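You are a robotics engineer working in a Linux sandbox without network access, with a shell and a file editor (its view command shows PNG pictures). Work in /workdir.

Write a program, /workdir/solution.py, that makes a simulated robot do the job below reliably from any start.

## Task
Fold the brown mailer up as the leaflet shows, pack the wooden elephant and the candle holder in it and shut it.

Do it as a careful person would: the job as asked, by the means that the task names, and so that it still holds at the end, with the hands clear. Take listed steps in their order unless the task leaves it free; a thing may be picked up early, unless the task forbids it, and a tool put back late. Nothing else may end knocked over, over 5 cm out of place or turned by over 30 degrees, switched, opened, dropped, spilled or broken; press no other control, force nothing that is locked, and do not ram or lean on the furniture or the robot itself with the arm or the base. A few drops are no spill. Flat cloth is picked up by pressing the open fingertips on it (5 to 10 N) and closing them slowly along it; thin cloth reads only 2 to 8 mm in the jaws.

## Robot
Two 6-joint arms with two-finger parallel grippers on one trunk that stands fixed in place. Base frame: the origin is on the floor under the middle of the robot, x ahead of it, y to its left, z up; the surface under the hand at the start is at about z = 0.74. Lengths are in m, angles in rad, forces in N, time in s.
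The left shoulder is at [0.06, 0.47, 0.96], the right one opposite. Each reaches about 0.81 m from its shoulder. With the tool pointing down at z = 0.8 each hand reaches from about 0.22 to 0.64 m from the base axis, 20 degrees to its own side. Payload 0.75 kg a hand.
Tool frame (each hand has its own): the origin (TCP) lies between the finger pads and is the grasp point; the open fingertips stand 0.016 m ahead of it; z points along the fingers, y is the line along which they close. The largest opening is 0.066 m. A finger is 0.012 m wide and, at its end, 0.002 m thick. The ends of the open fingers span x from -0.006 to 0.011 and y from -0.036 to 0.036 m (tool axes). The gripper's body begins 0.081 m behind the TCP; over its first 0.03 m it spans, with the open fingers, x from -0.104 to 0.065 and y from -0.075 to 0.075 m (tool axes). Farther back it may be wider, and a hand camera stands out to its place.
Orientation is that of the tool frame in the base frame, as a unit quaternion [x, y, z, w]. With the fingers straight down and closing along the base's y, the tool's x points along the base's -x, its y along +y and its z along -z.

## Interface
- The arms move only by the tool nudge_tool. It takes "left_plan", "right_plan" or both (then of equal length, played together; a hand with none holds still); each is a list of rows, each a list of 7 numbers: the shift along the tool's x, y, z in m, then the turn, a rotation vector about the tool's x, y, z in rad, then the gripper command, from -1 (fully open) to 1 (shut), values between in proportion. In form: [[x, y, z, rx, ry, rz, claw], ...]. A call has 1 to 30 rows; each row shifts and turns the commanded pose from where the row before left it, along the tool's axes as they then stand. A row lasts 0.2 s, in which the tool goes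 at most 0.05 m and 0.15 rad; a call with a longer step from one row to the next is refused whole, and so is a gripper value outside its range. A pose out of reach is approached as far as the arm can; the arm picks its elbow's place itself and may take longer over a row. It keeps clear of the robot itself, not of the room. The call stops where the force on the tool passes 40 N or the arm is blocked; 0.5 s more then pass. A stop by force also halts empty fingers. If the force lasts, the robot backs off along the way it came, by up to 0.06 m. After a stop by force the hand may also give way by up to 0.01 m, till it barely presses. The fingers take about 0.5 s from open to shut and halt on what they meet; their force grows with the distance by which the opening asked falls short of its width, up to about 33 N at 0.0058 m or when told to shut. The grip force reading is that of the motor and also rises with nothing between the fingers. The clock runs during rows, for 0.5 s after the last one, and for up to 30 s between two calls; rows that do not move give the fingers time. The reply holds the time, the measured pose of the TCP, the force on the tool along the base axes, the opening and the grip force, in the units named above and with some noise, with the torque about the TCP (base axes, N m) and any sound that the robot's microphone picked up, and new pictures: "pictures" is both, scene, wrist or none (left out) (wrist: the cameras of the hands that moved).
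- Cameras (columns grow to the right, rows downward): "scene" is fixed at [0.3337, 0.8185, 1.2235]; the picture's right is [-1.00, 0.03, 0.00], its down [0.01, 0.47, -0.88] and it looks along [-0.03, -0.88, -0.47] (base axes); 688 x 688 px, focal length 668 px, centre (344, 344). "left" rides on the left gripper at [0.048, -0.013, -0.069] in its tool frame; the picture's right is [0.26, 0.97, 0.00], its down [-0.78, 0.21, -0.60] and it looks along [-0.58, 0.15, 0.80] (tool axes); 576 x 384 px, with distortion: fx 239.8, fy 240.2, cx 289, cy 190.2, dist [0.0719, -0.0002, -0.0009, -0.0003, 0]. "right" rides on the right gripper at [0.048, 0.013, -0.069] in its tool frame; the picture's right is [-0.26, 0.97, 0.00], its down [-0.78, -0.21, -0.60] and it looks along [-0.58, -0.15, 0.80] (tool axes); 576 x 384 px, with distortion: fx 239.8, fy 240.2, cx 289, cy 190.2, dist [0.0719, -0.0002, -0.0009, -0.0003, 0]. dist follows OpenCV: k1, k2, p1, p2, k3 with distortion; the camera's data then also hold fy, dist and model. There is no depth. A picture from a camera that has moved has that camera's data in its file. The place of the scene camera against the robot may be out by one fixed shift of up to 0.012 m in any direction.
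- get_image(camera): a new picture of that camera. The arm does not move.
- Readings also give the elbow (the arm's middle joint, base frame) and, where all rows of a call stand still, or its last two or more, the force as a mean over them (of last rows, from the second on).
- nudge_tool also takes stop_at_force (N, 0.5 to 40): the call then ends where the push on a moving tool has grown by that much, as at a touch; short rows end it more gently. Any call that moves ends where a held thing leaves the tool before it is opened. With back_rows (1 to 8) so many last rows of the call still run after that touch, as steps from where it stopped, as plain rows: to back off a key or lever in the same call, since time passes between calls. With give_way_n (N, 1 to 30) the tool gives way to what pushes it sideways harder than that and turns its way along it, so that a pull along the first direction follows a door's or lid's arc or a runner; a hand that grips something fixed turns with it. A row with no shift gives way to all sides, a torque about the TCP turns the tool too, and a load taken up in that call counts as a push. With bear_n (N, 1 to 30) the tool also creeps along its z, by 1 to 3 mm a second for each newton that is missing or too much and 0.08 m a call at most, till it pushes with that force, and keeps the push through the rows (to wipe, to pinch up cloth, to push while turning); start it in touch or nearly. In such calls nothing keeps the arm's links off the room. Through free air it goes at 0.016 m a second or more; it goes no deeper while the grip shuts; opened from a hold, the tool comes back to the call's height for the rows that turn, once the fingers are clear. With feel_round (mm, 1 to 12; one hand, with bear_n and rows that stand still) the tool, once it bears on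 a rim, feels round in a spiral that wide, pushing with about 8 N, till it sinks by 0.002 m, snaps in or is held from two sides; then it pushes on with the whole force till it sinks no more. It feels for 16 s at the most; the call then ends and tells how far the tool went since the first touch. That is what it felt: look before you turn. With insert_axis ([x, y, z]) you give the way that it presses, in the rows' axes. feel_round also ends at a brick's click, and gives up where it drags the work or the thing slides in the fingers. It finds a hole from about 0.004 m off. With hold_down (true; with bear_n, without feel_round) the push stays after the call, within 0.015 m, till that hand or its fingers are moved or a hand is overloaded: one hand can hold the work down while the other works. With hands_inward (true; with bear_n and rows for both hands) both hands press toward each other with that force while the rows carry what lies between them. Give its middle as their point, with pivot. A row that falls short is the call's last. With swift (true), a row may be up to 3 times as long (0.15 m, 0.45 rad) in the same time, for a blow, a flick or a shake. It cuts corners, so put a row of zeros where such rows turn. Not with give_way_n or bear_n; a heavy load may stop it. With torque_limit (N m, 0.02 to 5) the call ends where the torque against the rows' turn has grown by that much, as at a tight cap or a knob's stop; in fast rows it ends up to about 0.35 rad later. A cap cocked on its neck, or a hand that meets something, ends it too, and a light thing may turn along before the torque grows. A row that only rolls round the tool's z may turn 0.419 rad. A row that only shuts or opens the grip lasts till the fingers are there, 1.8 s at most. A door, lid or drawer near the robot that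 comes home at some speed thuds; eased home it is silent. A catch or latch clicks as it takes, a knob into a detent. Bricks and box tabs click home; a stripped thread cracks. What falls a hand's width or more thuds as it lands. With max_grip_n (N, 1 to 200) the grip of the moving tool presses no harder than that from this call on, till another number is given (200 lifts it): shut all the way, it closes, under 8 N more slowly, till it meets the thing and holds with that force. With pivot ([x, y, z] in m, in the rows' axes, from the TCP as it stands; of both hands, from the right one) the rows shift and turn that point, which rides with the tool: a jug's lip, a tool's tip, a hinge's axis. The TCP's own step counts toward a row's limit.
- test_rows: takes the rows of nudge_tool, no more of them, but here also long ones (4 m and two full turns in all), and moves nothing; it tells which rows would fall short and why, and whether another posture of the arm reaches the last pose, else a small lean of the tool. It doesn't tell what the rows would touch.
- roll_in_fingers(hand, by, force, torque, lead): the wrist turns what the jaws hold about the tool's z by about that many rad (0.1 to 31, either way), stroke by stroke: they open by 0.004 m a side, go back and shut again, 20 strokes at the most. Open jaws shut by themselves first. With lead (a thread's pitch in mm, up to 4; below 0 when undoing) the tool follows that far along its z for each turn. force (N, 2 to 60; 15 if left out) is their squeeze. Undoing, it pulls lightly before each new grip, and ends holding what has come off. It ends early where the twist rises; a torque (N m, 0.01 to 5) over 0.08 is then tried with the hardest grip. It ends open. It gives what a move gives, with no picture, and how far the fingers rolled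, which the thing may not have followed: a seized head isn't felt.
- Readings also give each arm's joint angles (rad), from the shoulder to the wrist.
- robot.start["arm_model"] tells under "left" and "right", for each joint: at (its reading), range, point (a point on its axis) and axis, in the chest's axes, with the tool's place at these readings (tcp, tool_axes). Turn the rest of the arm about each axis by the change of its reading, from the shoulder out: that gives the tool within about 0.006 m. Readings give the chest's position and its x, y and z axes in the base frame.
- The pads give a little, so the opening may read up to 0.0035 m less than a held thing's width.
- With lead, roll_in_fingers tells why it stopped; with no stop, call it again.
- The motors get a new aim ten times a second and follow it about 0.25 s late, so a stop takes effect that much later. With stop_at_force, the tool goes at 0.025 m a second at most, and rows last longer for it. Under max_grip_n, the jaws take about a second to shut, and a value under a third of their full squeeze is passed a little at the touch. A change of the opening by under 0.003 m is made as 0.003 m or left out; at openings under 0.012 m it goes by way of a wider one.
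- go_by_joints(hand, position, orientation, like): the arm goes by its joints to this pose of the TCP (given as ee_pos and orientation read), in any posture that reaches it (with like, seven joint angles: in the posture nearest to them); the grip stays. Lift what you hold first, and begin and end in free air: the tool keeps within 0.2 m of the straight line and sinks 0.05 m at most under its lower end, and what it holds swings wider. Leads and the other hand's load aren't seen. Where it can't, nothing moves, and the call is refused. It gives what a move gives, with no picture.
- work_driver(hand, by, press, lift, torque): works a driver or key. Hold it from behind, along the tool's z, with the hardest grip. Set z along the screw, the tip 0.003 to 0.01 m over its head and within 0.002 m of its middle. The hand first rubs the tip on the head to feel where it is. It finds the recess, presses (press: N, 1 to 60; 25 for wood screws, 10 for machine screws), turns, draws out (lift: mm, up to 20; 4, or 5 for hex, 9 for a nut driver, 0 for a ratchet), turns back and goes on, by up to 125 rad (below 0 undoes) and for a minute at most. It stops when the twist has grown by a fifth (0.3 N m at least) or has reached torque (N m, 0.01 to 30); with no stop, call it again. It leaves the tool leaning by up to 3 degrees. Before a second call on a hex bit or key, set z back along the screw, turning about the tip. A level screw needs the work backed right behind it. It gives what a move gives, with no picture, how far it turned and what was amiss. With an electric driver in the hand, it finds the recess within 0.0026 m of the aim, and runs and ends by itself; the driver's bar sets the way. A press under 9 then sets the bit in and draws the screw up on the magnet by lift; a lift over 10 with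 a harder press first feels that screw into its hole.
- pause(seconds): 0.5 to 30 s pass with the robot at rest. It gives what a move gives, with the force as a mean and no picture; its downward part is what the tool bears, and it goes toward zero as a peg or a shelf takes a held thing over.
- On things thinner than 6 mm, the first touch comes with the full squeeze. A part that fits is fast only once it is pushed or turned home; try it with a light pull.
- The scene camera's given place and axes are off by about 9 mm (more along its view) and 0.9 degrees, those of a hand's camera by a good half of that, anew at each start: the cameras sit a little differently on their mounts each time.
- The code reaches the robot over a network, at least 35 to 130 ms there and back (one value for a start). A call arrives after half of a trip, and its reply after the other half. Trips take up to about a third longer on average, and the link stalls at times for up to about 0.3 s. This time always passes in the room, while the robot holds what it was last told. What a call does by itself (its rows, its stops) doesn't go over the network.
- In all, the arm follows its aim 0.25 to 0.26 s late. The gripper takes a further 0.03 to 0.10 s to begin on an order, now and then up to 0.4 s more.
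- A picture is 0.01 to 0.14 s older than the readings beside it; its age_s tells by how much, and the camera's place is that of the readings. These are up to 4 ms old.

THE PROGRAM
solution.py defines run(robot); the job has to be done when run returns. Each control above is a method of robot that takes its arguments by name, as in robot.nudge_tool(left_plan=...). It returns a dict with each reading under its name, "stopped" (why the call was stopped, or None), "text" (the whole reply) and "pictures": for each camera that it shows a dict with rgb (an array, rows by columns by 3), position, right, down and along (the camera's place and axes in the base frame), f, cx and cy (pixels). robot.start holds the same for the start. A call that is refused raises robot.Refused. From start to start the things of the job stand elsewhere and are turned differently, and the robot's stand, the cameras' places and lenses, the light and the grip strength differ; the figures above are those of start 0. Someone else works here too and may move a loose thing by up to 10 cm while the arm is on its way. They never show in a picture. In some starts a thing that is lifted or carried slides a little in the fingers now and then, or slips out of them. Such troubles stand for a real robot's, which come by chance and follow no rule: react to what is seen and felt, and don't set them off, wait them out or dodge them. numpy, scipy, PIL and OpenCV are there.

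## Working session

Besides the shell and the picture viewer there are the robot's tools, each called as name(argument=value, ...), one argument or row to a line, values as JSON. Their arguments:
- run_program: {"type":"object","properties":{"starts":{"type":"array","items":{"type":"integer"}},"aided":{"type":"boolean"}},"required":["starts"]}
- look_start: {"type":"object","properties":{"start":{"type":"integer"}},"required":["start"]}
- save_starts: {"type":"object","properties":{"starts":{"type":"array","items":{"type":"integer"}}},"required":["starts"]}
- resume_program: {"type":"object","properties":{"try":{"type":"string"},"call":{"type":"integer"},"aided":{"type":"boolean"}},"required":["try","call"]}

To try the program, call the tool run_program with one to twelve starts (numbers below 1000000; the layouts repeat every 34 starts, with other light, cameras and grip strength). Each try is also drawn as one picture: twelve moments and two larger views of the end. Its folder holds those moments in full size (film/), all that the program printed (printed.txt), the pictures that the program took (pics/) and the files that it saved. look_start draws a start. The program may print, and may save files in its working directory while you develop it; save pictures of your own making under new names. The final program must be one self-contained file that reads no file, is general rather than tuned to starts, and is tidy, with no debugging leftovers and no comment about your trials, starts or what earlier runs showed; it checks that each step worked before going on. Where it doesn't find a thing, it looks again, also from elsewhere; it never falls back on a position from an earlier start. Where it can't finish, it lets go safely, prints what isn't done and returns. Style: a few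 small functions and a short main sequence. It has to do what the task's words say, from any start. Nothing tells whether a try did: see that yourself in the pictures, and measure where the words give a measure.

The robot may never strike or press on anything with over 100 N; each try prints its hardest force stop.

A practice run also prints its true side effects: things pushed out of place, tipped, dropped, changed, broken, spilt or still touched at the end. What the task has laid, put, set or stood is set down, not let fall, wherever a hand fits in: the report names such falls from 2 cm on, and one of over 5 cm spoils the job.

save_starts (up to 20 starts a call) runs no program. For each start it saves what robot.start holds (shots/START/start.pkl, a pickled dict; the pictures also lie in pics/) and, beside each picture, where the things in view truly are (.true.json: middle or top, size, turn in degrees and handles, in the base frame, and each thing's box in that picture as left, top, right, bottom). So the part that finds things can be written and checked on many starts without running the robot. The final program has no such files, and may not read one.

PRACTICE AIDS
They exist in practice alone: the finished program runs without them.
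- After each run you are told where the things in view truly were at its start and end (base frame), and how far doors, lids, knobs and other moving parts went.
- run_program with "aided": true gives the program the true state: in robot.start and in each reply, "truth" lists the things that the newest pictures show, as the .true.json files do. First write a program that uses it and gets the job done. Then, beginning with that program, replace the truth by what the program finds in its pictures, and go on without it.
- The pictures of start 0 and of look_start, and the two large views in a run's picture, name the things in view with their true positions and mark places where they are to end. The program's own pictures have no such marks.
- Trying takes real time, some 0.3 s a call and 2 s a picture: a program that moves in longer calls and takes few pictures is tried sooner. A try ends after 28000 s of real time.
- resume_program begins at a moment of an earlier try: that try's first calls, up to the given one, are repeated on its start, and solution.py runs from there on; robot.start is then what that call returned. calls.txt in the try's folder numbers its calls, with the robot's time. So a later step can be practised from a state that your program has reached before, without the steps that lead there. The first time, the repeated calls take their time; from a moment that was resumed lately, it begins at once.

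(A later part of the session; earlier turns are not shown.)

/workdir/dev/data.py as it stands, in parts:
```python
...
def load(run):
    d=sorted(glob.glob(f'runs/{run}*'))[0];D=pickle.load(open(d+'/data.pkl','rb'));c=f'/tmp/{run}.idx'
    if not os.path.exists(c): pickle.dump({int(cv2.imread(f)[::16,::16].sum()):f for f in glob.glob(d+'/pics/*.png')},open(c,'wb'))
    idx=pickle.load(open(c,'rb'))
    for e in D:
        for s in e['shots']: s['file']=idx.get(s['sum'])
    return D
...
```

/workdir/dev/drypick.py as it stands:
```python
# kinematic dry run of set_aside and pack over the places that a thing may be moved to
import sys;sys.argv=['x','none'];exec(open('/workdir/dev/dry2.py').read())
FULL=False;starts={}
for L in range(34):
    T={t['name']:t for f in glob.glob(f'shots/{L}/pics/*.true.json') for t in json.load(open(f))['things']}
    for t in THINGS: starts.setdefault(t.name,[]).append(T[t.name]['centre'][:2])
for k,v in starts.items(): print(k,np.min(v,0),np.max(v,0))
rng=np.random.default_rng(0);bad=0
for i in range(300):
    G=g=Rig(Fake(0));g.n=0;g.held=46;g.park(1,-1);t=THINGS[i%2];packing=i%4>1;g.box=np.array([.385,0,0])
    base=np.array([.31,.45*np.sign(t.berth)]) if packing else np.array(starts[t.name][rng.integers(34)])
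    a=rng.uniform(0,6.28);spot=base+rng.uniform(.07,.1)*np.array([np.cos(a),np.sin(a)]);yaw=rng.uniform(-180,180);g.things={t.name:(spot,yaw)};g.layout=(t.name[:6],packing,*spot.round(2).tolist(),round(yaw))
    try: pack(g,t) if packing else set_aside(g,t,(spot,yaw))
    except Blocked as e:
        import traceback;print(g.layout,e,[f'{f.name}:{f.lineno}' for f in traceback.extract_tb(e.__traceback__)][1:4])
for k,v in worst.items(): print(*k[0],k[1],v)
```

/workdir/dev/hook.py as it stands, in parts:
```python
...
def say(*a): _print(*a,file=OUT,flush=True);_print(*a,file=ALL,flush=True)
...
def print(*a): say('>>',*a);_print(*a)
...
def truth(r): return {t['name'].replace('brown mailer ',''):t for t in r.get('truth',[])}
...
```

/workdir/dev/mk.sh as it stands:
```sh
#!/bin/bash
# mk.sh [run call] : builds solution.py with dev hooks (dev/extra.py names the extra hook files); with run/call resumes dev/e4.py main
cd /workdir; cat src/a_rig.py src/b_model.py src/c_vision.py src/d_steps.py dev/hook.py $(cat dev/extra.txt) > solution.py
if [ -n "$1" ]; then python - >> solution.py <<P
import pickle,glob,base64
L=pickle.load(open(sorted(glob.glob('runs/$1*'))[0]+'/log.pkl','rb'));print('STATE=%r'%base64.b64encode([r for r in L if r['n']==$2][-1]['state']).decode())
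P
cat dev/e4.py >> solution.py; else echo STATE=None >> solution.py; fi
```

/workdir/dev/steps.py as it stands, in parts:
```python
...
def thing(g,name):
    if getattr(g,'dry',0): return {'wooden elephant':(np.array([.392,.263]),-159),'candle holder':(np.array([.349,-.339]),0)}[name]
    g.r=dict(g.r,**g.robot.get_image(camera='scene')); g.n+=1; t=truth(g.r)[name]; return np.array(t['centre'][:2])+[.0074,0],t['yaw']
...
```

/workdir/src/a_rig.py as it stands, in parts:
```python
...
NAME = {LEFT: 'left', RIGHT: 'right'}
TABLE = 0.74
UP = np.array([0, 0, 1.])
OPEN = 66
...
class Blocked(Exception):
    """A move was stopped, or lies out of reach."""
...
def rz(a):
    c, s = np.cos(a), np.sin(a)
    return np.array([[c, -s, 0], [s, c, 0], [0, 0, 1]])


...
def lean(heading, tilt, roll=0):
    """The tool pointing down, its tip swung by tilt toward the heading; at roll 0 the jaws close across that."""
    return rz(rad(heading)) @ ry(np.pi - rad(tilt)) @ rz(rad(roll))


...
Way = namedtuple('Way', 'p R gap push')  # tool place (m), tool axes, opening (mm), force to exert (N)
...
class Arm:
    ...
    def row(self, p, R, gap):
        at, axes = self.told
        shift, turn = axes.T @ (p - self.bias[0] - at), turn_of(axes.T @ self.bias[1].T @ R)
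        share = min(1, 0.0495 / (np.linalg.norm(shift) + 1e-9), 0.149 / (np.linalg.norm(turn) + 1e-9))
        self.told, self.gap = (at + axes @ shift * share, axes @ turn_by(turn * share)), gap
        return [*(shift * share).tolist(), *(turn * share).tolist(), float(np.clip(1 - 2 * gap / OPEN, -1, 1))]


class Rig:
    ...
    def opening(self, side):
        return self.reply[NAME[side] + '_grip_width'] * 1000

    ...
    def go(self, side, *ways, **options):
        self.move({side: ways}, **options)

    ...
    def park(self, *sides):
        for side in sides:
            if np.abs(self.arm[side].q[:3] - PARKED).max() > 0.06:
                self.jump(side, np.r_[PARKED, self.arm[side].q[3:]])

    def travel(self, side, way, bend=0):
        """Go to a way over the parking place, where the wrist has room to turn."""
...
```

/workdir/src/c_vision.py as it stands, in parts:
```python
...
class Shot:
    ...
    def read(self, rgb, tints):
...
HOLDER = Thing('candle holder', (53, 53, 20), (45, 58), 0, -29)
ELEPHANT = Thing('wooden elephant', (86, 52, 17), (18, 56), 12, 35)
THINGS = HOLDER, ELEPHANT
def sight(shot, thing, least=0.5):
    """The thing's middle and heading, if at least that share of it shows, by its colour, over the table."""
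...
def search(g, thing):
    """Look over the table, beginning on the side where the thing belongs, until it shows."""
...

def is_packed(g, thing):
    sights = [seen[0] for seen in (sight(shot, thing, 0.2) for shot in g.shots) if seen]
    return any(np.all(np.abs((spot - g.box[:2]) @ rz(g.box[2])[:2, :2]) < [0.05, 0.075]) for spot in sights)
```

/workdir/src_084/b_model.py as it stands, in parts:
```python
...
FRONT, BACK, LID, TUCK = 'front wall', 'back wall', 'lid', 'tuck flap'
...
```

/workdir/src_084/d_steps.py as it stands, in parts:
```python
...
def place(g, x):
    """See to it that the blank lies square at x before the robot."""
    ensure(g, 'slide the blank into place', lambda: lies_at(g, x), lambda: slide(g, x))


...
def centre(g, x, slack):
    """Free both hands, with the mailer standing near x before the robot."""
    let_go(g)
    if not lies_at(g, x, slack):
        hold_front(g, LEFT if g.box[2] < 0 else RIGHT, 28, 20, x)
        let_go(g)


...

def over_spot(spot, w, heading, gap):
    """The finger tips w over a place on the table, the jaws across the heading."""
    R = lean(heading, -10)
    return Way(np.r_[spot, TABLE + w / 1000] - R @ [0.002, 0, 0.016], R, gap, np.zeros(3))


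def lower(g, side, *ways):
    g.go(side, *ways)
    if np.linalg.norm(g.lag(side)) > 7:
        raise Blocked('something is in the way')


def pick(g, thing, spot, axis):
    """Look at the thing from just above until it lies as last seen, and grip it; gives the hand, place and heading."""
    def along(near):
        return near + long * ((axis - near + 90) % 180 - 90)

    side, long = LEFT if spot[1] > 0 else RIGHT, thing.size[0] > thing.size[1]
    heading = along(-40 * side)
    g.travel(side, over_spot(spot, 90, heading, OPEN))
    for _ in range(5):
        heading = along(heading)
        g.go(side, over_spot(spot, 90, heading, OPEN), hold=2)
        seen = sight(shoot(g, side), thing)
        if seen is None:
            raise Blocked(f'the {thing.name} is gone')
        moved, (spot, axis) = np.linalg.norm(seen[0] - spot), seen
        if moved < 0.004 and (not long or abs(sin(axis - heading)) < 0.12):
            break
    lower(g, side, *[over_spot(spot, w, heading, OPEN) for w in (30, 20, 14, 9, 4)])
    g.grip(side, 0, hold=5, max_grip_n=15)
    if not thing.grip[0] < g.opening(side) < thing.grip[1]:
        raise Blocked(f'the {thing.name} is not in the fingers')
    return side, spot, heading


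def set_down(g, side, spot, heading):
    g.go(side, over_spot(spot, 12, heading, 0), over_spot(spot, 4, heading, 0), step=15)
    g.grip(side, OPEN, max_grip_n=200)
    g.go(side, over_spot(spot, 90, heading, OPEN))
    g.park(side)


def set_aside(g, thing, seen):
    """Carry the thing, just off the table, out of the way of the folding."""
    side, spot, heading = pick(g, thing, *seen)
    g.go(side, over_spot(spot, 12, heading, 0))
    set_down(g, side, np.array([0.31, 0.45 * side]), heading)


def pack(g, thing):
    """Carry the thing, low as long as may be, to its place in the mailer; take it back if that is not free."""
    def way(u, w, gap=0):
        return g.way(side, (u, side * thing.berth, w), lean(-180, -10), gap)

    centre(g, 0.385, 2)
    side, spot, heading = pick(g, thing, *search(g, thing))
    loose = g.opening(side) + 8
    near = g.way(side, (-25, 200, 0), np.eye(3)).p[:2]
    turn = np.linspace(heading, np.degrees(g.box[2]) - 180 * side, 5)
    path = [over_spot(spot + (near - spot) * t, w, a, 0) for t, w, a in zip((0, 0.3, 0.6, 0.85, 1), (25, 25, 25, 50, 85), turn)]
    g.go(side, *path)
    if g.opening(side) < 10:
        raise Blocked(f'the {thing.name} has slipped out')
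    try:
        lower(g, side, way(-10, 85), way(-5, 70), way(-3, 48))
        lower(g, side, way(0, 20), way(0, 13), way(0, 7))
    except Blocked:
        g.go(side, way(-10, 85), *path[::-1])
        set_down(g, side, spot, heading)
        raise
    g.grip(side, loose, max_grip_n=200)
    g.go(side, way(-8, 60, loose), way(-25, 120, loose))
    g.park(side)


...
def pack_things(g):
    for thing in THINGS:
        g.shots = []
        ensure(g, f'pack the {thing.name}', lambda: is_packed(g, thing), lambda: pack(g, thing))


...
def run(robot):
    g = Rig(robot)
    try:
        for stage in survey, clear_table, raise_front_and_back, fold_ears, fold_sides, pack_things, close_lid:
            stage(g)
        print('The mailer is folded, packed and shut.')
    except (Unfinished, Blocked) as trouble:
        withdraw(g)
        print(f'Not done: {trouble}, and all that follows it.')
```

```bash
cd /workdir; python - <<'E'
import pickle,numpy as np
ev=[('071_start10','candle holder',587),('071_start11','candle holder',569),('071_start14','wooden elephant',111),('071_start2','candle holder',587),('071_start9','wooden elephant',623),('077_start19','wooden elephant',109),('077_start20','candle holder',77),('079_start30','candle holder',80),('084_start31','wooden elephant',642),('084_start42','wooden elephant',592),('084_start54','candle holder',77)]
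for d,n,k in ev:
    L=pickle.load(open(f'runs/{d}/log.pkl','rb'));o=[]
    for r in L[k-2:k]:
        t=[t for t in r['reply']['truth'] if t['name']==n][0];h='left' if t['centre'][1]>0 else 'right';o+=[r['tag'],t['centre'],t['yaw'],np.round(r['reply'][h+'_ee_pos'],2)]
    print(d,*o)
E
sed -n '/def handpts/,/^def /p' dev/check.py
```

```text
071_start10 pick:1059 [0.317, -0.445, 0.75] -94.0 [ 0.32 -0.44  0.84] pick:1065 [0.287, -0.517, 0.753] -22.0 [ 0.32 -0.44  0.76]
071_start11 pick:1065 [0.288, -0.492, 0.75] -78.0 [ 0.32 -0.44  0.76] pick:1066 [0.288, -0.492, 0.75] -78.0 [ 0.32 -0.44  0.76]
071_start14 pick:1059 [0.407, 0.196, 0.748] -47.0 [0.41 0.19 0.85] pick:1065 [0.395, 0.139, 0.748] -57.0 [0.41 0.19 0.77]
071_start2 pick:1059 [0.308, -0.45, 0.75] -81.0 [ 0.31 -0.45  0.85] pick:1065 [0.337, -0.54, 0.75] -82.0 [ 0.31 -0.45  0.76]
071_start9 pick:1059 [0.306, 0.448, 0.748] 124.0 [0.31 0.44 0.85] pick:1065 [0.347, 0.447, 0.748] 125.0 [0.32 0.44 0.77]
077_start19 pick:1140 [0.352, 0.285, 0.748] -19.0 [0.36 0.29 0.85] lower:1124 [0.432, 0.261, 0.748] -20.0 [0.36 0.29 0.76]
077_start20 pick:1140 [0.377, -0.335, 0.75] -93.0 [ 0.39 -0.33  0.85] lower:1124 [0.387, -0.41, 0.75] -113.0 [ 0.38 -0.34  0.76]
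079_start30 pick:1141 [0.298, -0.265, 0.75] -75.0 [ 0.31 -0.27  0.84] lower:1125 [0.348, -0.298, 0.75] -73.0 [ 0.31 -0.26  0.78]
084_start31 pick:1152 [0.321, 0.442, 0.748] -155.0 [0.33 0.44 0.85] lower:1136 [0.384, 0.483, 0.748] -155.0 [0.33 0.45 0.76]
084_start42 lower:1136 [0.235, 0.378, 0.748] 172.0 [0.32 0.4  0.76] pick:1159 [0.235, 0.378, 0.748] 172.0 [0.32 0.4  0.76]
084_start54 pick:1152 [0.377, -0.334, 0.75] -93.0 [ 0.39 -0.33  0.85] lower:1136 [0.348, -0.382, 0.75] -91.0 [ 0.38 -0.34  0.76]
def handpts(h,q,claw,f=None):
    p,R,pts,ax=fk(h,q,True);o=33*(1-claw)/2;s=-SIDE[h]
    L=dict(PARTS,cam=boxpts(40,68,13*s-14,13*s+14,-95,-66));F=np.vstack([FING+[0,o,0],(FING+[0,o,0])*[1,-1,1]])
    L['tip']=F[F[:,2]>4];L['finger']=F[F[:,2]<=4]
    W={k:p*1000+v@R.T for k,v in L.items()}
    e,w=pts[2]*1000,pts[4]*1000;d=unit(w-e);a=unit(np.cross(d,UP));b=np.cross(d,a)
    W['arm']=np.array([e+(w-e)*t+30*(a*np.cos(c)+b*np.sin(c)) for t in np.linspace(0,1.05,25) for c in np.arange(0,6.2,.6)])
    return W
def paneldist(P,poly):
```

```bash
cd /workdir; grep -l "slipped out" runs/0[5-8]*/out.txt; for f in $(grep -l "slipped out" runs/0[5-8]*/out.txt); do echo $f; grep -B3 "slipped out" ${f/out.txt/all.txt} | cut -c1-200; done; grep -h "left the tool" runs/0{71,74,77,79,84}*/out.txt | awk '{print $2}' | cut -d: -f1 | sort | uniq -c
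```

```text
runs/071_start1/out.txt
runs/071_start8/out.txt
runs/074_start14/out.txt
runs/077_start26/out.txt
runs/071_start1/out.txt
#612 pack:1089 |r e[-1  0 -1] F[ 0 -1 -8] w51  || 
#613 pack:1092 |r e[ -34 -198  -60] F[3 1 0] w8 stopped in row 5 (right hand): the held thing left the tool; the commanded pose is now the measured one || 
#614 pack:1092 |l e[-1  3 -2] F[ 2 -2  1] w66 |r e[-3 -2 -1] F[ 0 -2 -7] w0  || 
>> pack the candle holder: the candle holder has slipped out
runs/071_start8/out.txt
#575 pack:1089 |l e[-1  0  0] F[ 0  1 -6] w43  || 
#576 pack:1092 |l e[-10  35 -39] F[-2  4  0] w8 stopped in row 23 (left hand): the held thing left the tool; the commanded pose is now the measured one || 
#577 pack:1092 |l e[-1  1 -1] F[-1  1 -5] w0 |r e[-2 -1 -2] F[1 2 0] w66  || 
>> pack the wooden elephant: the wooden elephant has slipped out
runs/074_start14/out.txt
#581 pick:1141 |r e[ 3 -1  1] F[5 2 7] w52  || 
#582 pack:1172 |r e[ -32 -205  -62] F[2 2 1] w16 stopped in row 5 (right hand): the held thing left the tool; the commanded pose is now the measured one || 
#583 pack:1172 |l e[-2  2 -2] F[ 2 -1 -1] w66 |r e[-4 -2 -2] F[ 0 -2 -6] w0  || 
>> pack the candle holder: the candle holder has slipped out
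runs/077_start26/out.txt
#666 pick:1147 |l e[-1 -1  0] F[-2  2  4] w42  || 
#667 pack:1178 |l e[ -3 110 -60] F[ 3 -1  0] w0 stopped in row 7 (left hand): the held thing left the tool; the commanded pose is now the measured one || 
#668 pack:1178 |l e[-1  0  0] F[ 0  2 -7] w0 |r e[-3 -2 -1] F[-1 -1 -3] w66  || 
>> pack the wooden elephant: the wooden elephant has slipped out
     13 fold_wing
      4 pack
     58 roll_side
     25 shut
      4 take_front
```

```bash
cd /workdir; python - <<'E'
s=open('src/d_steps.py').read()
s=s.replace('''def over_spot(spot, w, heading, gap):
    """The finger tips w over a place on the table, the jaws across the heading."""
    R = lean(heading, -10)
    return Way(np.r_[spot, TABLE + w / 1000] - R @ [0.002, 0, 0.016], R, gap, np.zeros(3))
''','''def over_spot(spot, w, heading, gap, tilt=-10, force=0):
    """The finger tips w over a place on the table, the jaws across the heading."""
    R = lean(heading, tilt)
    return Way(np.r_[spot, TABLE + w / 1000] - R @ [0.002, 0, 0.016], R, gap, -force * UP)


def drag_thing(g, side, spot, goal):
    def way(at, w, force=0):
        return over_spot(at, w, -110 * side, 14, 0, force)

    g.travel(side, way(spot, 130))
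    g.go(side, way(spot, 40), way(spot, 22))
    g.go(side, way(spot, 14, 2), way(spot, 14, 4), way(goal, 14, 4), step=7)
    g.go(side, way(goal, 22), way(goal, 130))
    g.park(side)


def make_room(g, side, spot):
    """Drag the thing out under the finger tips if the platform or a wall leaves the jaws no room; gives its place."""
    by_platform, by_wall = spot[0] < 0.25, g.locked and 0.1 < abs(spot[1]) < 0.175
    goal = np.array([0.3 if by_platform else spot[0], 0.22 * side if by_wall else spot[1]])
    if by_platform or by_wall:
        drag_thing(g, side, spot, goal)
    return goal
''')
s=s.replace('''    heading = along(-40 * side)
    g.travel(side, over_spot(spot, 90, heading, OPEN))
    for _ in range(5):
''','''    spot, heading = make_room(g, side, spot), along(-40 * side)
    g.travel(side, over_spot(spot, 90, heading, OPEN))
    for _ in range(5):
''')
s=s.replace('''        if seen is None:
            raise Blocked(f'the {thing.name} is gone')
''','''        if seen is None or seen[0][0] < 0.24:
            raise Blocked(f'the {thing.name} is no longer there')
''')
s=s.replace("np.array([0.31, 0.45 * side])","np.array([0.33, 0.45 * side])")
s=s.replace("except (Unfinished, Blocked) as trouble:","except (Unfinished, Blocked, robot.Refused) as trouble:")
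open('src/d_steps.py','w').write(s)
s=open('src/a_rig.py').read()
s=s.replace('''                done = int(re.search(r'row (\\d+)', why).group(1)) - 1
''','''                row = re.search(r'row (\\d+)', why)
                done = int(row.group(1)) - 1 if row else done
''')
open('src/a_rig.py','w').write(s)
E
grep -n "row = re" -B3 -A4 src/a_rig.py; sed -i 's/base=np.array(\[.31,/base=np.array([.33,/' dev/drypick.py
python - <<'E'
s=open('/workdir/dev/drypick.py').read()
s=s.replace("rng=np.random.default_rng(0)","_dt=drag_thing\ndef drag_thing(g,side,spot,goal):\n    _dt(g,side,spot,goal);k=next(iter(g.things));g.things[k]=(goal,g.things[k][1])\nrng=np.random.default_rng(0)")
s=s.replace("g.things={t.name:(spot,yaw)};","spot=np.array([rng.uniform(.33,.42),np.sign(t.berth)*rng.uniform(.12,.25)]) if packing and i%12>7 else spot;g.locked={FRONT:90} if packing else {};g.things={t.name:(spot,yaw)};")
open('/workdir/dev/drypick.py','w').write(s)
E
timeout 550 python dev/drypick.py | cut -c1-170 | tail -30; grep -n look runs/084_start57/out.txt | tail -12 | cut -c1-100
```

```text
325-            plans = {NAME[s] + '_plan': [self.arm[s].row(*aim) for aim in poses[:30]] for s, poses in aims.items()}
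326-            why, done = self.call('nudge_tool', **plans, **options), 30
327-            if 'left the tool' in why:
328:                row = re.search(r'row (\d+)', why)
329-                done = int(row.group(1)) - 1 if row else done
330-                for side, arm in self.arm.items():
331-                    aims.setdefault(side, [arm.aim()] * left)
332-                    arm.rebase(self.reply)
candle holder [ 0.284 -0.397] [ 0.444 -0.206]
wooden elephant [0.288 0.196] [0.454 0.448]
drag_thing 1144 r.finger/plat (0, ('candle', False, 0.21, -0.29, -98))
drag_thing 1145 r.finger/plat (0, ('candle', False, 0.21, -0.29, -98))
lower 1160 l.bigcam/plat (8, ('wooden', False, 0.26, 0.43, 54))
pick 1183 l.bigcam/plat (8, ('wooden', False, 0.26, 0.43, 54))
drag_thing 1144 l.finger/plat (2, ('wooden', False, 0.22, 0.24, -18))
drag_thing 1145 l.finger/plat (0, ('wooden', False, 0.22, 0.24, -18))
lower 1160 l.finger/plat (8, ('wooden', False, 0.26, 0.43, 54))
lower 1160 l.rail/plat (5, ('wooden', False, 0.26, 0.43, 54))
pick 1183 l.rail/plat (5, ('wooden', False, 0.26, 0.43, 54))
28:#566 look q90 386 1 1   ro=82/90 rt=97/87 ri=90
29:#579 look q87 385 2 1   F=90
30:#607 look q88 385 1 1  
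31:#636 look q88 384 3 0  
32:#650 look q82 361 -1 0   F=90
33:#668 look q87 361 1 0   rw=91
34:#681 look q89 361 0 0   F=90
35:#695 look q90 361 1 1   F=90
36:#713 look q86 361 1 0   tk=61
37:#731 look q88 361 0 0   lw=90/94
38:#744 look q90 361 1 0   F=90
40:#771 look q87 362 -9 1   lid=86/92 tk=79/88
```

```bash
cd /workdir; python - <<'E'
s=open('src/d_steps.py').read()
s=s.replace('''def drag_thing(g, side, spot, goal):
    def way(at, w, force=0):
        return over_spot(at, w, -110 * side, 14, 0, force)
''','''def drag_thing(g, side, spot, goal, heading):
    def way(at, w, force=0):
        return over_spot(at, w, heading * side, 14, 8, force)
''').replace("drag_thing(g, side, spot, goal)\n    return","drag_thing(g, side, spot, goal, -155 if by_platform else -110)\n    return")
open('src/d_steps.py','w').write(s)
s=open('/workdir/dev/drypick.py').read()
s=s.replace("def drag_thing(g,side,spot,goal):\n    _dt(g,side,spot,goal)","def drag_thing(g,side,spot,goal,h):\n    _dt(g,side,spot,goal,h)")
open('/workdir/dev/drypick.py','w').write(s)
E
timeout 550 python dev/drypick.py | cut -c1-170 | tail -30
cat > dev/e4.py <<'E'
def main(g):
    for s in NAME: g.arm[s].tints=[]
    def show(what):
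        T=truth(g.reply);say(what,*[(t.name[:6],T[t.name]['centre'],T[t.name]['yaw']) for t in THINGS if t.name in T])
    # the elephant, crosswise, to the platform; the holder against the wall
    side,spot,h=pick(g,ELEPHANT,*search(g,ELEPHANT));g.go(side,over_spot(spot,12,h,0),over_spot(np.array([.29,.36]),12,-80,0));set_down(g,side,np.array([.29,.36]),-80)
    drag_thing(g,1,np.array([.29,.36]),np.array([.212,.36]),-155);show('elephant put')
    side,spot,h=pick(g,HOLDER,*search(g,HOLDER));g.go(side,over_spot(spot,12,h,0),over_spot(np.array([.35,-.23]),12,h,0));set_down(g,side,np.array([.35,-.23]),h)
    drag_thing(g,-1,np.array([.35,-.23]),np.array([.375,-.125]),-110);show('holder put')
    pack_things(g);show('end')
E
dev/mk.sh 084_start57 579
```

```text
candle holder [ 0.284 -0.397] [ 0.444 -0.206]
wooden elephant [0.288 0.196] [0.454 0.448]
drag_thing 1144 r.finger/plat (2, ('candle', False, 0.21, -0.35, -88))
drag_thing 1145 r.finger/plat (1, ('candle', False, 0.21, -0.35, -88))
drag_thing 1144 l.limit6- (10, ('wooden', False, 0.24, 0.48, -85))
drag_thing 1145 l.limit6- (9, ('wooden', False, 0.24, 0.48, -85))
drag_thing 1146 l.limit6- (12, ('wooden', False, 0.24, 0.48, -85))
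lower 1160 l.bigcam/plat (8, ('wooden', False, 0.26, 0.43, 54))
pick 1183 l.bigcam/plat (8, ('wooden', False, 0.26, 0.43, 54))
lower 1160 l.finger/plat (8, ('wooden', False, 0.26, 0.43, 54))
lower 1160 l.rail/plat (5, ('wooden', False, 0.26, 0.43, 54))
pick 1183 l.rail/plat (5, ('wooden', False, 0.26, 0.43, 54))
drag_thing 1143 r.limit6- (12, ('candle', True, 0.25, -0.48, 129))
drag_thing 1144 r.limit6- (9, ('candle', True, 0.25, -0.48, 129))
drag_thing 1145 r.limit6- (9, ('candle', True, 0.25, -0.48, 129))
drag_thing 1146 r.limit6- (11, ('candle', True, 0.25, -0.48, 129))
drag_thing 1144 l.finger/plat (11, ('wooden', False, 0.22, 0.24, -18))
drag_thing 1145 l.finger/plat (10, ('wooden', False, 0.22, 0.24, -18))
```

resume_program(
  try="084_start57",
  call=579,
  aided=true,
)

```text
start 57: the program ran to its end; ended at 1218 s after 145 calls; force stops 0; side effects: none; picture: runs/085_start57/film.png
truly, at the start (base frame, m): brown mailer middle [0.252, 0.005, 0.741], turned -78.0 degrees; wooden elephant middle [0.315, 0.352, 0.748], turned 28.0 degrees; brown mailer inside top [0.256, 0.006, 0.743], turned -78.0 degrees; candle holder middle [0.31, -0.289, 0.75], turned -109.0 degrees; brown mailer left lid wing middle [0.404, 0.146, 0.741], turned to 0.0 degrees (shut 90.0, open 0.0); brown mailer left back ear middle [0.314, 0.138, 0.741], turned to 0.0 degrees (shut 90.0, open 0.0); brown mailer right back ear middle [0.363, -0.089, 0.741], turned to 0.0 degrees (shut 90.0, open 0.0); brown mailer right inner wall middle [0.293, -0.181, 0.741], turned to 0.0 degrees (shut 90.0, open 0.0); brown mailer right wall top middle [0.286, -0.149, 0.741], turned to 0.0 degrees (shut 90.0, open 0.0); brown mailer right outer wall middle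 [0.279, -0.116, 0.741], turned to -0.0 degrees (shut 90.0, open 0.0); brown mailer lid middle [0.426, 0.043, 0.741], turned to -0.0 degrees (shut 90.0, open 0.0); brown mailer left wall top middle [0.218, 0.16, 0.741], turned to 0.0 degrees (shut 90.0, open 0.0); brown mailer right lid wing middle [0.449, -0.059, 0.741], turned to 0.0 degrees (shut 90.0, open 0.0); brown mailer left outer wall middle [0.226, 0.126, 0.741], turned to -0.0 degrees (shut 90.0, open 0.0); brown mailer left inner wall middle [0.211, 0.192, 0.741], turned to 0.0 degrees (shut 90.0, open 0.0); brown mailer back wall middle [0.34, 0.024, 0.741], turned to -0.0 degrees (shut 90.0, open 0.0)
truly, at the end (base frame, m): brown mailer middle [0.389, 0.005, 0.741], turned -81.0 degrees; wooden elephant middle [0.386, 0.036, 0.751], turned -172.0 degrees; brown mailer inside top [0.393, 0.006, 0.743], turned -81.0 degrees; candle holder middle [0.382, -0.025, 0.753], turned 52.0 degrees; brown mailer left lid wing middle [0.434, 0.117, 0.861], turned to -3.1 degrees (shut 90.0, open 0.0); brown mailer right lid wing middle [0.464, -0.09, 0.861], turned to -1.5 degrees (shut 90.0, open 0.0); brown mailer left wall top middle [0.376, 0.094, 0.803], turned to 88.7 degrees (shut 90.0, open 0.0); brown mailer right wall top middle [0.403, -0.084, 0.803], turned to 87.3 degrees (shut 90.0, open 0.0); brown mailer tuck flap middle [0.448, 0.014, 0.944], turned to 0.1 degrees (shut 90.0, open 0.0); brown mailer left outer wall middle [0.375, 0.097, 0.772], turned to 89.5 degrees (shut 90.0, open 0.0); brown mailer left inner wall middle [0.376, 0.09, 0.773], turned to 90.7 degrees (shut 90.0, open 0.0); brown mailer right front ear middle [0.37, -0.089, 0.771], turned to 89.5 degrees (shut 90.0, open 0.0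); brown mailer right outer wall middle [0.403, -0.088, 0.772], turned to 89.5 degrees (shut 90.0, open 0.0); brown mailer right inner wall middle [0.402, -0.08, 0.773], turned to 92.0 degrees (shut 90.0, open 0.0); brown mailer lid middle [0.448, 0.014, 0.86], turned to 0.4 degrees (shut 90.0, open 0.0); brown mailer right back ear middle [0.435, -0.079, 0.771], turned to 89.6 degrees (shut 90.0, open 0.0)
truly, parts that move: brown mailer left lid wing turns from 90 (shut) to 0 (open) degrees: 0 at the start, -20.2 to 53.2 on the way, -3.1 at the end; brown mailer left back ear turns from 90 (shut) to 0 (open) degrees: 0 at the start, -41.1 to 169 on the way, 89.5 at the end; brown mailer right back ear turns from 90 (shut) to 0 (open) degrees: 0 at the start, -41.1 to 172 on the way, 89.6 at the end; brown mailer right inner wall turns from 90 (shut) to 0 (open) degrees: 0 at the start, 0 to 110.9 on the way, 92 at the end; brown mailer right wall top turns from 90 (shut) to 0 (open) degrees: 0 at the start, -0.3 to 99.2 on the way, 87.3 at the end; brown mailer right outer wall turns from 90 (shut) to 0 (open) degrees: -0 at the start, -0 to 90.4 on the way, 89.5 at the end; brown mailer lid turns from 90 (shut) to 0 (open) degrees: -0 at the start, -0.3 to 6.3 on the way, 0.4 at the end; brown mailer left wall top turns from 90 (shut) to 0 (open) degrees: 0 at the start, -0.1 to 97.7 on the way, 88.7 at the end
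```

```bash
cd /workdir; cut -c1-220 runs/085*/out.txt; grep -E "drag_thing|lower|pick" runs/085*/all.txt | cut -c1-130 | tail -42
```

```text
elephant put ('candle', [0.308, -0.45, 0.75], -109.0) ('wooden', [0.221, 0.361, 0.748], -81.0)
holder put ('candle', [0.375, -0.137, 0.75], -95.0) ('wooden', [0.221, 0.361, 0.748], -81.0)
#633 sight candle -1 [ 0.379 -0.13 ] err [-0.  8. -0.]
#637 drag_thing:1144 |r e[21  8 38] F[ 0 -8 30] w14  || 
#669 look q89 394 2 9  
#674 sight wooden 1 None err None
#679 sight wooden -1 None err None
#684 sight wooden 1 None err None
#724 look q87 393 5 8  
end ('candle', [0.382, -0.025, 0.753], 52.0) ('wooden', [0.386, 0.036, 0.751], -172.0)
real time 1880 sim [1218.0]
#622 drag_thing:1143  || 
#623 drag_thing:1143 |r e[-1  0 -1] F[-3 -2  1] w14  || 
#624 drag_thing:1144 |r e[0 0 1] F[2 1 4] w14  || 
#625 drag_thing:1145 |r e[ 0 -2 -3] F[-7 -8  4] w14  || 
#626 drag_thing:1146 |r e[1 0 0] F[ 0  0 -6] w14  || 
#627 drag_thing:1147  || 
#634 drag_thing:1143  || 
#635 drag_thing:1143  || 
#636 drag_thing:1143 |r e[1 2 2] F[-5 -4  1] w14  || 
#637 drag_thing:1144 |r e[21  8 38] F[ 0 -8 30] w14  || 
#638 drag_thing:1145 |r e[-2 -1 -2] F[ 7  6 -3] w14  || B=90
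#639 drag_thing:1146 |r e[ 1 -1  1] F[ 0  0 -6] w14  || 
#640 drag_thing:1147  || 
#641 pick:1172  || 
#642 pick:1172  || 
#643 pick:1172 |r e[1 1 1] F[-6 -5  1] w66  || 
#644 pick:1175 |r e[1 1 1] F[-5 -4  2] w66  || 
#645 pick:1176  || 
#647 pick:1175 |r e[1 1 0] F[-5 -4  1] w66  || 
#648 pick:1176  || 
#650 lower:1160 |r e[-1  1  1] F[1 1 3] w66  || 
#651 pick:1183 |r e[-1  0  0] F[-3 -2  5] w52  || 
#653 lower:1160 |r e[ 0  0 -2] F[0 2 4] w52  || 
#654 lower:1160 |r e[0 1 0] F[-5 -6  4] w52  || 
#690 drag_thing:1143  || 
#691 drag_thing:1143  || 
#692 drag_thing:1143 |l e[1 0 0] F[ 1 -1  3] w14  || 
#693 drag_thing:1144 |l e[1 0 1] F[2 0 5] w14  || 
#694 drag_thing:1145 |l e[-4 -1  2] F[-14   2  20] w13  || 
#695 drag_thing:1146 |l e[0 1 0] F[-1  0 -6] w14  || 
#696 drag_thing:1147  || 
#697 pick:1172  || 
#698 pick:1172  || 
#699 pick:1172 |l e[1 0 0] F[ 1 -2  3] w66  || 
#700 pick:1175 |l e[1 0 0] F[ 1 -1  3] w66  || 
#701 pick:1176  || 
#703 pick:1175 |l e[1 0 0] F[ 7 -4 -3] w66  || 
#704 pick:1176  || 
#706 lower:1160 |l e[ 1 -1  1] F[2 0 3] w66  || 
#707 pick:1183 |l e[1 0 0] F[ 1 -1  7] w43  || 
#709 lower:1160 |l e[-1  2 -1] F[ 0 -2  3] w43  || 
#710 lower:1160 |l e[0 1 1] F[-2  3  6] w43  || 
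```

```bash
cd /workdir; python - <<'E'
s=open('src/d_steps.py').read()
a=s.index('def drag_thing');b=s.index('def lower')
s=s[:a]+'''def drag_thing(g, side, spot, goal, heading, tilt):
    def way(at, w, force=0):
        return over_spot(at, w, heading * side, 10, tilt, force)

    g.travel(side, way(spot, 130))
    lower(g, side, way(spot, 40), way(spot, 24))
    g.go(side, way(spot, 14, 2), way(spot, 14, 4), way(goal, 14, 4), step=7)
    g.go(side, way(goal, 22), way(goal, 130))
    g.park(side)


def make_room(g, side, spot):
    """Drag the thing out under the finger tips if the platform or a wall leaves the jaws no room; gives its place."""
    goal = spot
    if spot[0] < 0.25:
        goal = np.array([0.3, spot[1]])
        drag_thing(g, side, spot, goal, -155, 8)
    elif g.locked and 0.1 < abs(spot[1]) < 0.175:
        goal = np.array([spot[0], 0.22 * side])
        drag_thing(g, side, spot, goal, -180, -10)
    return goal


'''+s[b:]
# lower() goes before its first use
a=s.index('def lower');b=s.index('def pick');low=s[a:b];s=s[:a]+s[b:];s=s.replace('def drag_thing',low+'def drag_thing')
open('src/d_steps.py','w').write(s)
s=open('/workdir/dev/drypick.py').read()
s=s.replace("def drag_thing(g,side,spot,goal,h):\n    _dt(g,side,spot,goal,h)","def drag_thing(g,side,spot,goal,*h):\n    _dt(g,side,spot,goal,*h)")
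open('/workdir/dev/drypick.py','w').write(s)
E
timeout 550 python dev/drypick.py | cut -c1-170 | grep -v "plat\|limit6" | tail
cat > dev/e4.py <<'E'
def main(g):
    for s in NAME: g.arm[s].tints=[]
    def show(what):
        T=truth(g.reply);say(what,*[(t.name[:6],T[t.name]['centre'],T[t.name]['yaw']) for t in THINGS if t.name in T])
    # the elephant against the wall; the holder to the platform
    side,spot,h=pick(g,ELEPHANT,*search(g,ELEPHANT));g.go(side,over_spot(spot,12,h,0),over_spot(np.array([.37,.25]),12,-10,0));set_down(g,side,np.array([.37,.25]),-10)
    drag_thing(g,1,np.array([.37,.25]),np.array([.385,.125]),-180,-10);show('elephant put')
    side,spot,h=pick(g,HOLDER,*search(g,HOLDER));g.go(side,over_spot(spot,12,h,0),over_spot(np.array([.29,-.3]),12,h,0));set_down(g,side,np.array([.29,-.3]),h)
    drag_thing(g,-1,np.array([.29,-.3]),np.array([.2,-.3]),-155,8);show('holder put')
    pack_things(g);show('end')
E
dev/mk.sh 084_start57 579
```

```text
candle holder [ 0.284 -0.397] [ 0.444 -0.206]
wooden elephant [0.288 0.196] [0.454 0.448]
```

resume_program(
  try="084_start57",
  call=579,
  aided=true,
)

```text
start 57: the program ran to its end; ended at 1532 s after 332 calls; force stops 0; side effects: none; picture: runs/086_start57/film.png
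truly, at the start (base frame, m): brown mailer middle [0.252, 0.005, 0.741], turned -78.0 degrees; wooden elephant middle [0.315, 0.352, 0.748], turned 28.0 degrees; brown mailer inside top [0.256, 0.006, 0.743], turned -78.0 degrees; candle holder middle [0.31, -0.289, 0.75], turned -109.0 degrees; brown mailer left lid wing middle [0.404, 0.146, 0.741], turned to 0.0 degrees (shut 90.0, open 0.0); brown mailer left back ear middle [0.314, 0.138, 0.741], turned to 0.0 degrees (shut 90.0, open 0.0); brown mailer right back ear middle [0.363, -0.089, 0.741], turned to 0.0 degrees (shut 90.0, open 0.0); brown mailer right inner wall middle [0.293, -0.181, 0.741], turned to 0.0 degrees (shut 90.0, open 0.0); brown mailer right wall top middle [0.286, -0.149, 0.741], turned to 0.0 degrees (shut 90.0, open 0.0); brown mailer right outer wall middle [0.279, -0.116, 0.741], turned to -0.0 degrees (shut 90.0, open 0.0); brown mailer lid middle [0.426, 0.043, 0.741], turned to -0.0 degrees (shut 90.0, open 0.0); brown mailer left wall top middle [0.218, 0.16, 0.741], turned to 0.0 degrees (shut 90.0, open 0.0); brown mailer right lid wing middle [0.449, -0.059, 0.741], turned to 0.0 degrees (shut 90.0, open 0.0); brown mailer left outer wall middle [0.226, 0.126, 0.741], turned to -0.0 degrees (shut 90.0, open 0.0); brown mailer left inner wall middle [0.211, 0.192, 0.741], turned to 0.0 degrees (shut 90.0, open 0.0); brown mailer back wall middle [0.34, 0.024, 0.741], turned to -0.0 degrees (shut 90.0, open 0.0)
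truly, at the end (base frame, m): brown mailer middle [0.289, -0.075, 0.741], turned -52.0 degrees; wooden elephant middle [0.395, 0.237, 0.748], turned -20.0 degrees; candle holder middle [0.282, -0.116, 0.753], turned 27.0 degrees; brown mailer right lid wing middle [0.398, -0.122, 0.861], turned to 0.1 degrees (shut 90.0, open 0.0); brown mailer tuck flap middle [0.331, -0.042, 0.944], turned to 0.1 degrees (shut 90.0, open 0.0); brown mailer right wall top middle [0.345, -0.146, 0.803], turned to 87.1 degrees (shut 90.0, open 0.0); brown mailer right outer wall middle [0.347, -0.148, 0.772], turned to 89.6 degrees (shut 90.0, open 0.0); brown mailer lid middle [0.334, -0.04, 0.86], turned to 1.0 degrees (shut 90.0, open 0.0); brown mailer left lid wing middle [0.268, 0.041, 0.861], turned to 2.8 degrees (shut 90.0, open 0.0); brown mailer front wall middle [0.243, -0.111, 0.772], turned to 90.3 degrees (shut 90.0, open 0.0); brown mailer back wall middle [0.335, -0.038, 0.772], turned to 90.9 degrees (shut 90.0, open 0.0); brown mailer left wall top middle [0.234, -0.004, 0.803], turned to 88.4 degrees (shut 90.0, open 0.0); brown mailer left outer wall middle [0.232, -0.001, 0.772], turned to 89.6 degrees (shut 90.0, open 0.0)
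truly, parts that move: brown mailer left lid wing turns from 90 (shut) to 0 (open) degrees: 0 at the start, -3.2 to 2.9 on the way, 2.8 at the end; brown mailer left back ear turns from 90 (shut) to 0 (open) degrees: 0 at the start, 0 to 89.5 on the way, 89.5 at the end; brown mailer right back ear turns from 90 (shut) to 0 (open) degrees: 0 at the start, 0 to 89.6 on the way, 89.5 at the end; brown mailer right inner wall turns from 90 (shut) to 0 (open) degrees: 0 at the start, 0 to 92.2 on the way, 92.2 at the end; brown mailer right wall top turns from 90 (shut) to 0 (open) degrees: 0 at the start, 0 to 87.3 on the way, 87.1 at the end; brown mailer right outer wall turns from 90 (shut) to 0 (open) degrees: -0 at the start, -0 to 89.6 on the way, 89.6 at the end; brown mailer lid turns from 90 (shut) to 0 (open) degrees: -0 at the start, -0 to 4.8 on the way, 1 at the end; brown mailer left wall top turns from 90 (shut) to 0 (open) degrees: 0 at the start, 0 to 88.7 on the way, 88.4 at the end
pack the wooden elephant: something is in the way
pack the wooden elephant: something is in the way
pack the wooden elephant: something is in the way
pack the wooden elephant: something is in the way
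pack the wooden elephant: the front wall is not in the fingers
```

```bash
cd /workdir; cut -c1-220 runs/086*/out.txt; grep -E "drag_thing|lower" runs/086*/all.txt | cut -c1-130 | grep "|[lr]" | tail -32
```

```text
elephant put ('candle', [0.308, -0.45, 0.75], -109.0) ('wooden', [0.383, 0.136, 0.748], -10.0)
#625 drag_thing:1151 |r e[11  0 -2] F[ 6  3 -5] w10 right hand out of reach, approached as far as the arm can: row 15 (row 15: the arm would meet the ro || 
holder put ('candle', [0.219, -0.306, 0.75], -115.0) ('wooden', [0.383, 0.136, 0.748], -10.0)
#633 sight candle -1 None err None
#639 sight candle 1 None err None
#644 sight candle -1 None err None
#684 look q86 385 1 1  
#689 sight wooden 1 [0.387 0.132] err [ 1. -3. -7.]
>> pack the wooden elephant: something is in the way
#722 look q92 294 -72 32  
#736 look q88 387 2 0   F=90
#749 look q88 386 1 0   F=90
>> pack the wooden elephant: something is in the way
#779 look q95 294 -71 28  
#793 look q89 387 1 1 E[2 1 0]  F=90
#806 look q89 386 1 0   F=90
>> pack the wooden elephant: something is in the way
#836 look q95 295 -70 30  
#850 look q89 387 1 1   F=90
#863 look q89 386 1 0   F=90
#877 lower:1140 |l e[ 1 -2 13] F[-3  3 17] w43  || lid=5
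>> pack the wooden elephant: something is in the way
#892 look q14,96 299 -74 37  
>> pack the wooden elephant: the front wall is not in the fingers
#911 look q94 294 -76 38  
Unfinished('pack the wooden elephant') ['run:1482', 'main:1525', 'pack_things:1408', 'ensure:1339']
real time 716 sim [1532.2]
#590 lower:1140 |l e[1 0 1] F[3 0 4] w66  || 
#599 drag_thing:1149 |l e[ 0  0 -1] F[-1  1  2] w9  || 
#600 lower:1140 |l e[ 0 -1  0] F[ 0 -1  4] w9  || 
#601 drag_thing:1151 |l e[3 3 3] F[-6 11 11] w9  || 
#602 drag_thing:1152 |l e[ 1 -1  1] F[ 0  0 -6] w9  || 
#614 lower:1140 |r e[2 0 1] F[ 2 -1  4] w66  || 
#623 drag_thing:1149 |r e[-1 -1  0] F[-1  0  3] w10  || 
#624 lower:1140 |r e[0 0 1] F[0 0 3] w10  || 
#625 drag_thing:1151 |r e[11  0 -2] F[ 6  3 -5] w10 right hand out of reach, approached as far as the arm can: row 15 (row 15: the
#626 drag_thing:1152 |r e[11 -1 -1] F[ 1  2 -7] w10  || 
#652 drag_thing:1149 |r e[-1  0 -1] F[ 0 -1  2] w10  || 
#653 lower:1140 |r e[0 2 1] F[1 1 5] w10  || 
#654 drag_thing:1151 |r e[-3 -1 -1] F[-6 -2  4] w10  || 
#655 drag_thing:1152 |r e[ 0 -1  0] F[ 1  2 -6] w10  || 
#666 lower:1140 |r e[-1 -1  0] F[-3 -2  4] w66  || 
#669 lower:1140 |r e[ 0  0 -2] F[-1  1  3] w52  || 
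#670 lower:1140 |r e[0 0 0] F[-3 -5  5] w52  || 
#692 drag_thing:1149 |l e[ 0 -2  0] F[-6  8  0] w10  || 
#693 lower:1140 |l e[-1 -1  0] F[ 1 -3  3] w10  || 
#694 drag_thing:1151 |l e[ 0 -2  3] F[ 6 -6  0] w10  || 
#695 drag_thing:1152 |l e[0 1 0] F[ 0  1 -6] w10  || 
#703 lower:1140 |l e[-1  0  0] F[1 0 4] w66  || 
#707 lower:1140 |l e[ 1 -1 10] F[-2  3 16] w43  || 
#760 lower:1140 |l e[0 0 0] F[ 1 -1  3] w66  || 
#764 lower:1140 |l e[ 1 -3  8] F[ 0  0 13] w43  || 
#817 lower:1140 |l e[-1  1  0] F[0 0 4] w66  || 
#821 lower:1140 |l e[ 1 -2  9] F[-3  5 15] w43  || lid=5
#874 lower:1140 |l e[ 0 -1  0] F[ 3 -1  3] w66  || 
#877 lower:1140 |l e[ 1 -2 13] F[-3  3 17] w43  || lid=5
```

```bash
cd /workdir; sed -n '/^#704/,/^#711/p;/^#892/,/^#901/p' runs/086*/all.txt | cut -c1-200; python - <<'E'
import pickle,glob
L=pickle.load(open(glob.glob('runs/086*/log.pkl')[0],'rb'))
for r in L:
    if 703<r['n']<711 or 892<r['n']<902:
        T={t['name']:t for t in r['reply'].get('truth',[])};m=T.get('brown mailer',{});print(r['n'],r['tag'],m.get('centre'),m.get('yaw'),m.get('tilt'),r['reply']['left_ee_pos'],r['reply']['right_ee_pos'])
E
```

```text
#704 pick:1186 |l e[-2 -1 -1] F[ 0 -1  5] w43  || 
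#705 pack:1217 |l e[  3   0 -13] F[ 5 -8 -5] w43  || B=91 lw=3
#706 pack:1217 |l e[0 0 0] F[ 8 -7 -4] w43  || 
#707 lower:1140 |l e[ 1 -1 10] F[-2  3 16] w43  || 
#708 pack:1224 |l e[-15  -9   0] F[-8  6  2] w43  || 
#709 pack:1224 |l e[ 1 -1 -1] F[ 3 -3  1] w43  || 
#710 set_down:1193 |l e[0 0 0] F[ 2 -2  3] w43  || 
#711 set_down:1194 |l e[0 1 0] F[-1  0  0] w66  || 
#892 look:706  || 
#892 look q14,96 299 -74 37  
#892 sight wooden 1 None err None
#892 sight wooden -1 [0.422 0.226] err [ 23. -10. -71.]
#893 take_front:869  || 
#894 take_front:869  || 
#895 take_front:869 |r e[0 0 0] F[-1 -2  2] w26  || 
#896 take_front:871 |r e[-1  0  1] F[1 1 3] w26  || 
#897 take_front:872 |r e[-1  1  0] F[ 1  2 -1] w9  || 
>> pack the wooden elephant: the front wall is not in the fingers
#898 withdraw:930 |r e[-1  0  0] F[ 1 -1 -2] w19  || 
#899 withdraw:930 |r e[ 1  1 -1] F[ 0  0 -6] w19  || 
#900 withdraw:930 |r e[0 0 0] F[-1  0 -6] w19  || 
#901 withdraw:932  || 
704 pick:1186 [0.38, 0.001, 0.741] -89.0 0 [0.3879, 0.2165, 0.7603] [0.3019, -0.3076, 1.0443]
705 pack:1217 [0.302, -0.016, 0.741] -48.0 0 [0.3499, 0.2044, 0.8278] [0.3017, -0.3076, 1.0445]
706 pack:1217 [0.302, -0.016, 0.741] -48.0 0 [0.3475, 0.2041, 0.841] [0.3017, -0.3076, 1.0446]
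707 lower:1140 [0.294, -0.072, 0.742] -60.0 0 [0.3748, 0.0389, 0.814] [0.3016, -0.3076, 1.0447]
708 pack:1224 [0.29, -0.072, 0.741] -58.0 0 [0.3739, 0.2099, 0.782] [0.3016, -0.3076, 1.0449]
709 pack:1224 [0.29, -0.072, 0.741] -58.0 0 [0.3908, 0.2167, 0.7815] [0.3016, -0.3077, 1.045]
710 set_down:1193 [0.29, -0.072, 0.741] -58.0 0 [0.3896, 0.218, 0.7615] [0.3015, -0.3077, 1.045]
893 take_front:869 [0.296, -0.073, 0.741] -53.0 0 [0.3037, 0.3093, 1.0404] [0.3645, -0.2491, 1.0763]
894 take_front:869 [0.296, -0.073, 0.741] -53.0 0 [0.3036, 0.3095, 1.0403] [0.2491, -0.1519, 0.8684]
895 take_front:869 [0.296, -0.073, 0.741] -53.0 0 [0.3035, 0.3095, 1.0403] [0.2482, -0.1516, 0.8665]
896 take_front:871 [0.296, -0.073, 0.741] -53.0 0 [0.3034, 0.3096, 1.0403] [0.2679, -0.1367, 0.7773]
897 take_front:872 [0.29, -0.075, 0.741] -52.0 0 [0.3033, 0.3097, 1.0404] [0.2673, -0.1367, 0.7771]
898 withdraw:930 [0.289, -0.075, 0.741] -52.0 0 [0.3033, 0.3098, 1.0404] [0.2673, -0.1369, 0.7771]
899 withdraw:930 [0.289, -0.075, 0.741] -52.0 0 [0.3032, 0.3098, 1.0405] [0.2748, -0.1458, 0.8551]
900 withdraw:930 [0.289, -0.075, 0.741] -52.0 0 [0.303, 0.31, 1.0407] [0.2744, -0.1465, 0.8964]
901 withdraw:932 [0.289, -0.075, 0.741] -52.0 0 [0.303, 0.31, 1.0407] [0.3468, -0.2579, 1.0635]
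```

```bash
cd /workdir; python - <<'E'
s=open('src/d_steps.py').read()
s=s.replace('''    elif g.locked and 0.1 < abs(spot[1]) < 0.175:
        goal = np.array([spot[0], 0.22 * side])''','''    elif g.locked and abs(spot[1]) < 0.27:
        goal = np.array([spot[0], 0.32 * side])''')
s=s.replace("if the platform or a wall leaves the jaws no room","if the platform or the box leaves the hand no room")
old=s[s.index("    centre(g, 0.385, 2)\n"):s.index("    g.go(side, *path)\n")]
new='''    centre(g, 0.385, 2)
    seen = search(g, thing)
    if is_inside(g, seen[0]):
        return
    side, spot, heading = pick(g, thing, *seen)
    loose, square = g.opening(side) + 8, np.degrees(g.box[2]) - 180 * side
    clear = g.way(side, (-25, 300, 0), np.eye(3)).p[:2]  # the hand has turned before it comes nearer than this
    path = [over_spot(spot + (clear - spot) * t, 25, heading + (square - heading) * t, 0) for t in np.linspace(0, 1, 4)]
    path += [way(-25, 30, v=220), way(-25, 85, v=170)]
'''
s=s.replace(old,new)
s=s.replace('''    def way(u, w, gap=0):
        return g.way(side, (u, side * thing.berth, w), lean(-180, -10), gap)
''','''    def way(u, w, gap=0, v=None):
        return g.way(side, (u, v or side * thing.berth, w), lean(-180, -10), gap)
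''')
s=s.replace(", 28, 20, ",", 28, 25, ")
open('src/d_steps.py','w').write(s)
s=open('src/c_vision.py').read()
a=s.index('def is_packed')
s=s[:a]+'''def is_inside(g, spot):
    return np.all(np.abs((spot - g.box[:2]) @ rz(g.box[2])[:2, :2]) < [0.05, 0.075])


def is_packed(g, thing):
    return any(seen and is_inside(g, seen[0]) for seen in (sight(shot, thing, 0.2) for shot in g.shots))
'''
open('src/c_vision.py','w').write(s)
E
grep -n "28, 25" src/d_steps.py; sed -n '/^def pack(/,/^# ---/p' src/d_steps.py; timeout 550 python dev/drypick.py | cut -c1-170 | grep -v "drag_thing.*\(plat\|limit6\)" | tail
sed -i 's/^    pack_things(g);show(.end.)/    pack_things(g);show("end");close_lid(g)/; s/np.array(\[.2,-.3\])/np.array([.215,-.3])/' dev/e4.py; dev/mk.sh 084_start57 579
```

```text
144:        hold_front(g, LEFT if g.box[2] < 0 else RIGHT, 28, 25, x)
253:            g.go(LEFT, *[by_ear(0, 101, 9, gap) for gap in (44, 36, 28, 25, 12, 4, 0)], hold=3)
474:    hold_front(g, -side, 28, 25, 0.36)
492:    hold_front(g, RIGHT, 28, 25, 0.36)
def pack(g, thing):
    """Carry the thing, low as long as may be, to its place in the mailer; take it back if that is not free."""
    def way(u, w, gap=0, v=None):
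        return g.way(side, (u, v or side * thing.berth, w), lean(-180, -10), gap)

    centre(g, 0.385, 2)
    seen = search(g, thing)
    if is_inside(g, seen[0]):
        return
    side, spot, heading = pick(g, thing, *seen)
    loose, square = g.opening(side) + 8, np.degrees(g.box[2]) - 180 * side
    clear = g.way(side, (-25, 300, 0), np.eye(3)).p[:2]  # the hand has turned before it comes nearer than this
    path = [over_spot(spot + (clear - spot) * t, 25, heading + (square - heading) * t, 0) for t in np.linspace(0, 1, 4)]
    path += [way(-25, 30, v=220), way(-25, 85, v=170)]
    g.go(side, *path)
    if g.opening(side) < 10:
        raise Blocked(f'the {thing.name} has slipped out')
    try:
        lower(g, side, way(-10, 85), way(-5, 70), way(-3, 48))
        lower(g, side, way(0, 20), way(0, 13), way(0, 7))
    except Blocked:
        g.go(side, way(-10, 85), *path[::-1])
        set_down(g, side, spot, heading)
        raise
    g.grip(side, loose, max_grip_n=200)
    g.go(side, way(-8, 60, loose), way(-25, 120, loose))
    g.park(side)


# ---------------------------------------------------------------- the lid
candle holder [ 0.284 -0.397] [ 0.444 -0.206]
wooden elephant [0.288 0.196] [0.454 0.448]
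lower 1143 r.finger/plat (4, ('candle', False, 0.21, -0.35, -88))
lower 1143 l.limit6- (10, ('wooden', False, 0.24, 0.48, -85))
lower 1143 l.bigcam/plat (8, ('wooden', False, 0.26, 0.43, 54))
pick 1189 l.bigcam/plat (8, ('wooden', False, 0.26, 0.43, 54))
lower 1143 l.finger/plat (8, ('wooden', False, 0.26, 0.43, 54))
lower 1143 l.rail/plat (5, ('wooden', False, 0.26, 0.43, 54))
pick 1189 l.rail/plat (5, ('wooden', False, 0.26, 0.43, 54))
lower 1143 r.limit6- (9, ('candle', True, 0.25, -0.48, 129))
```

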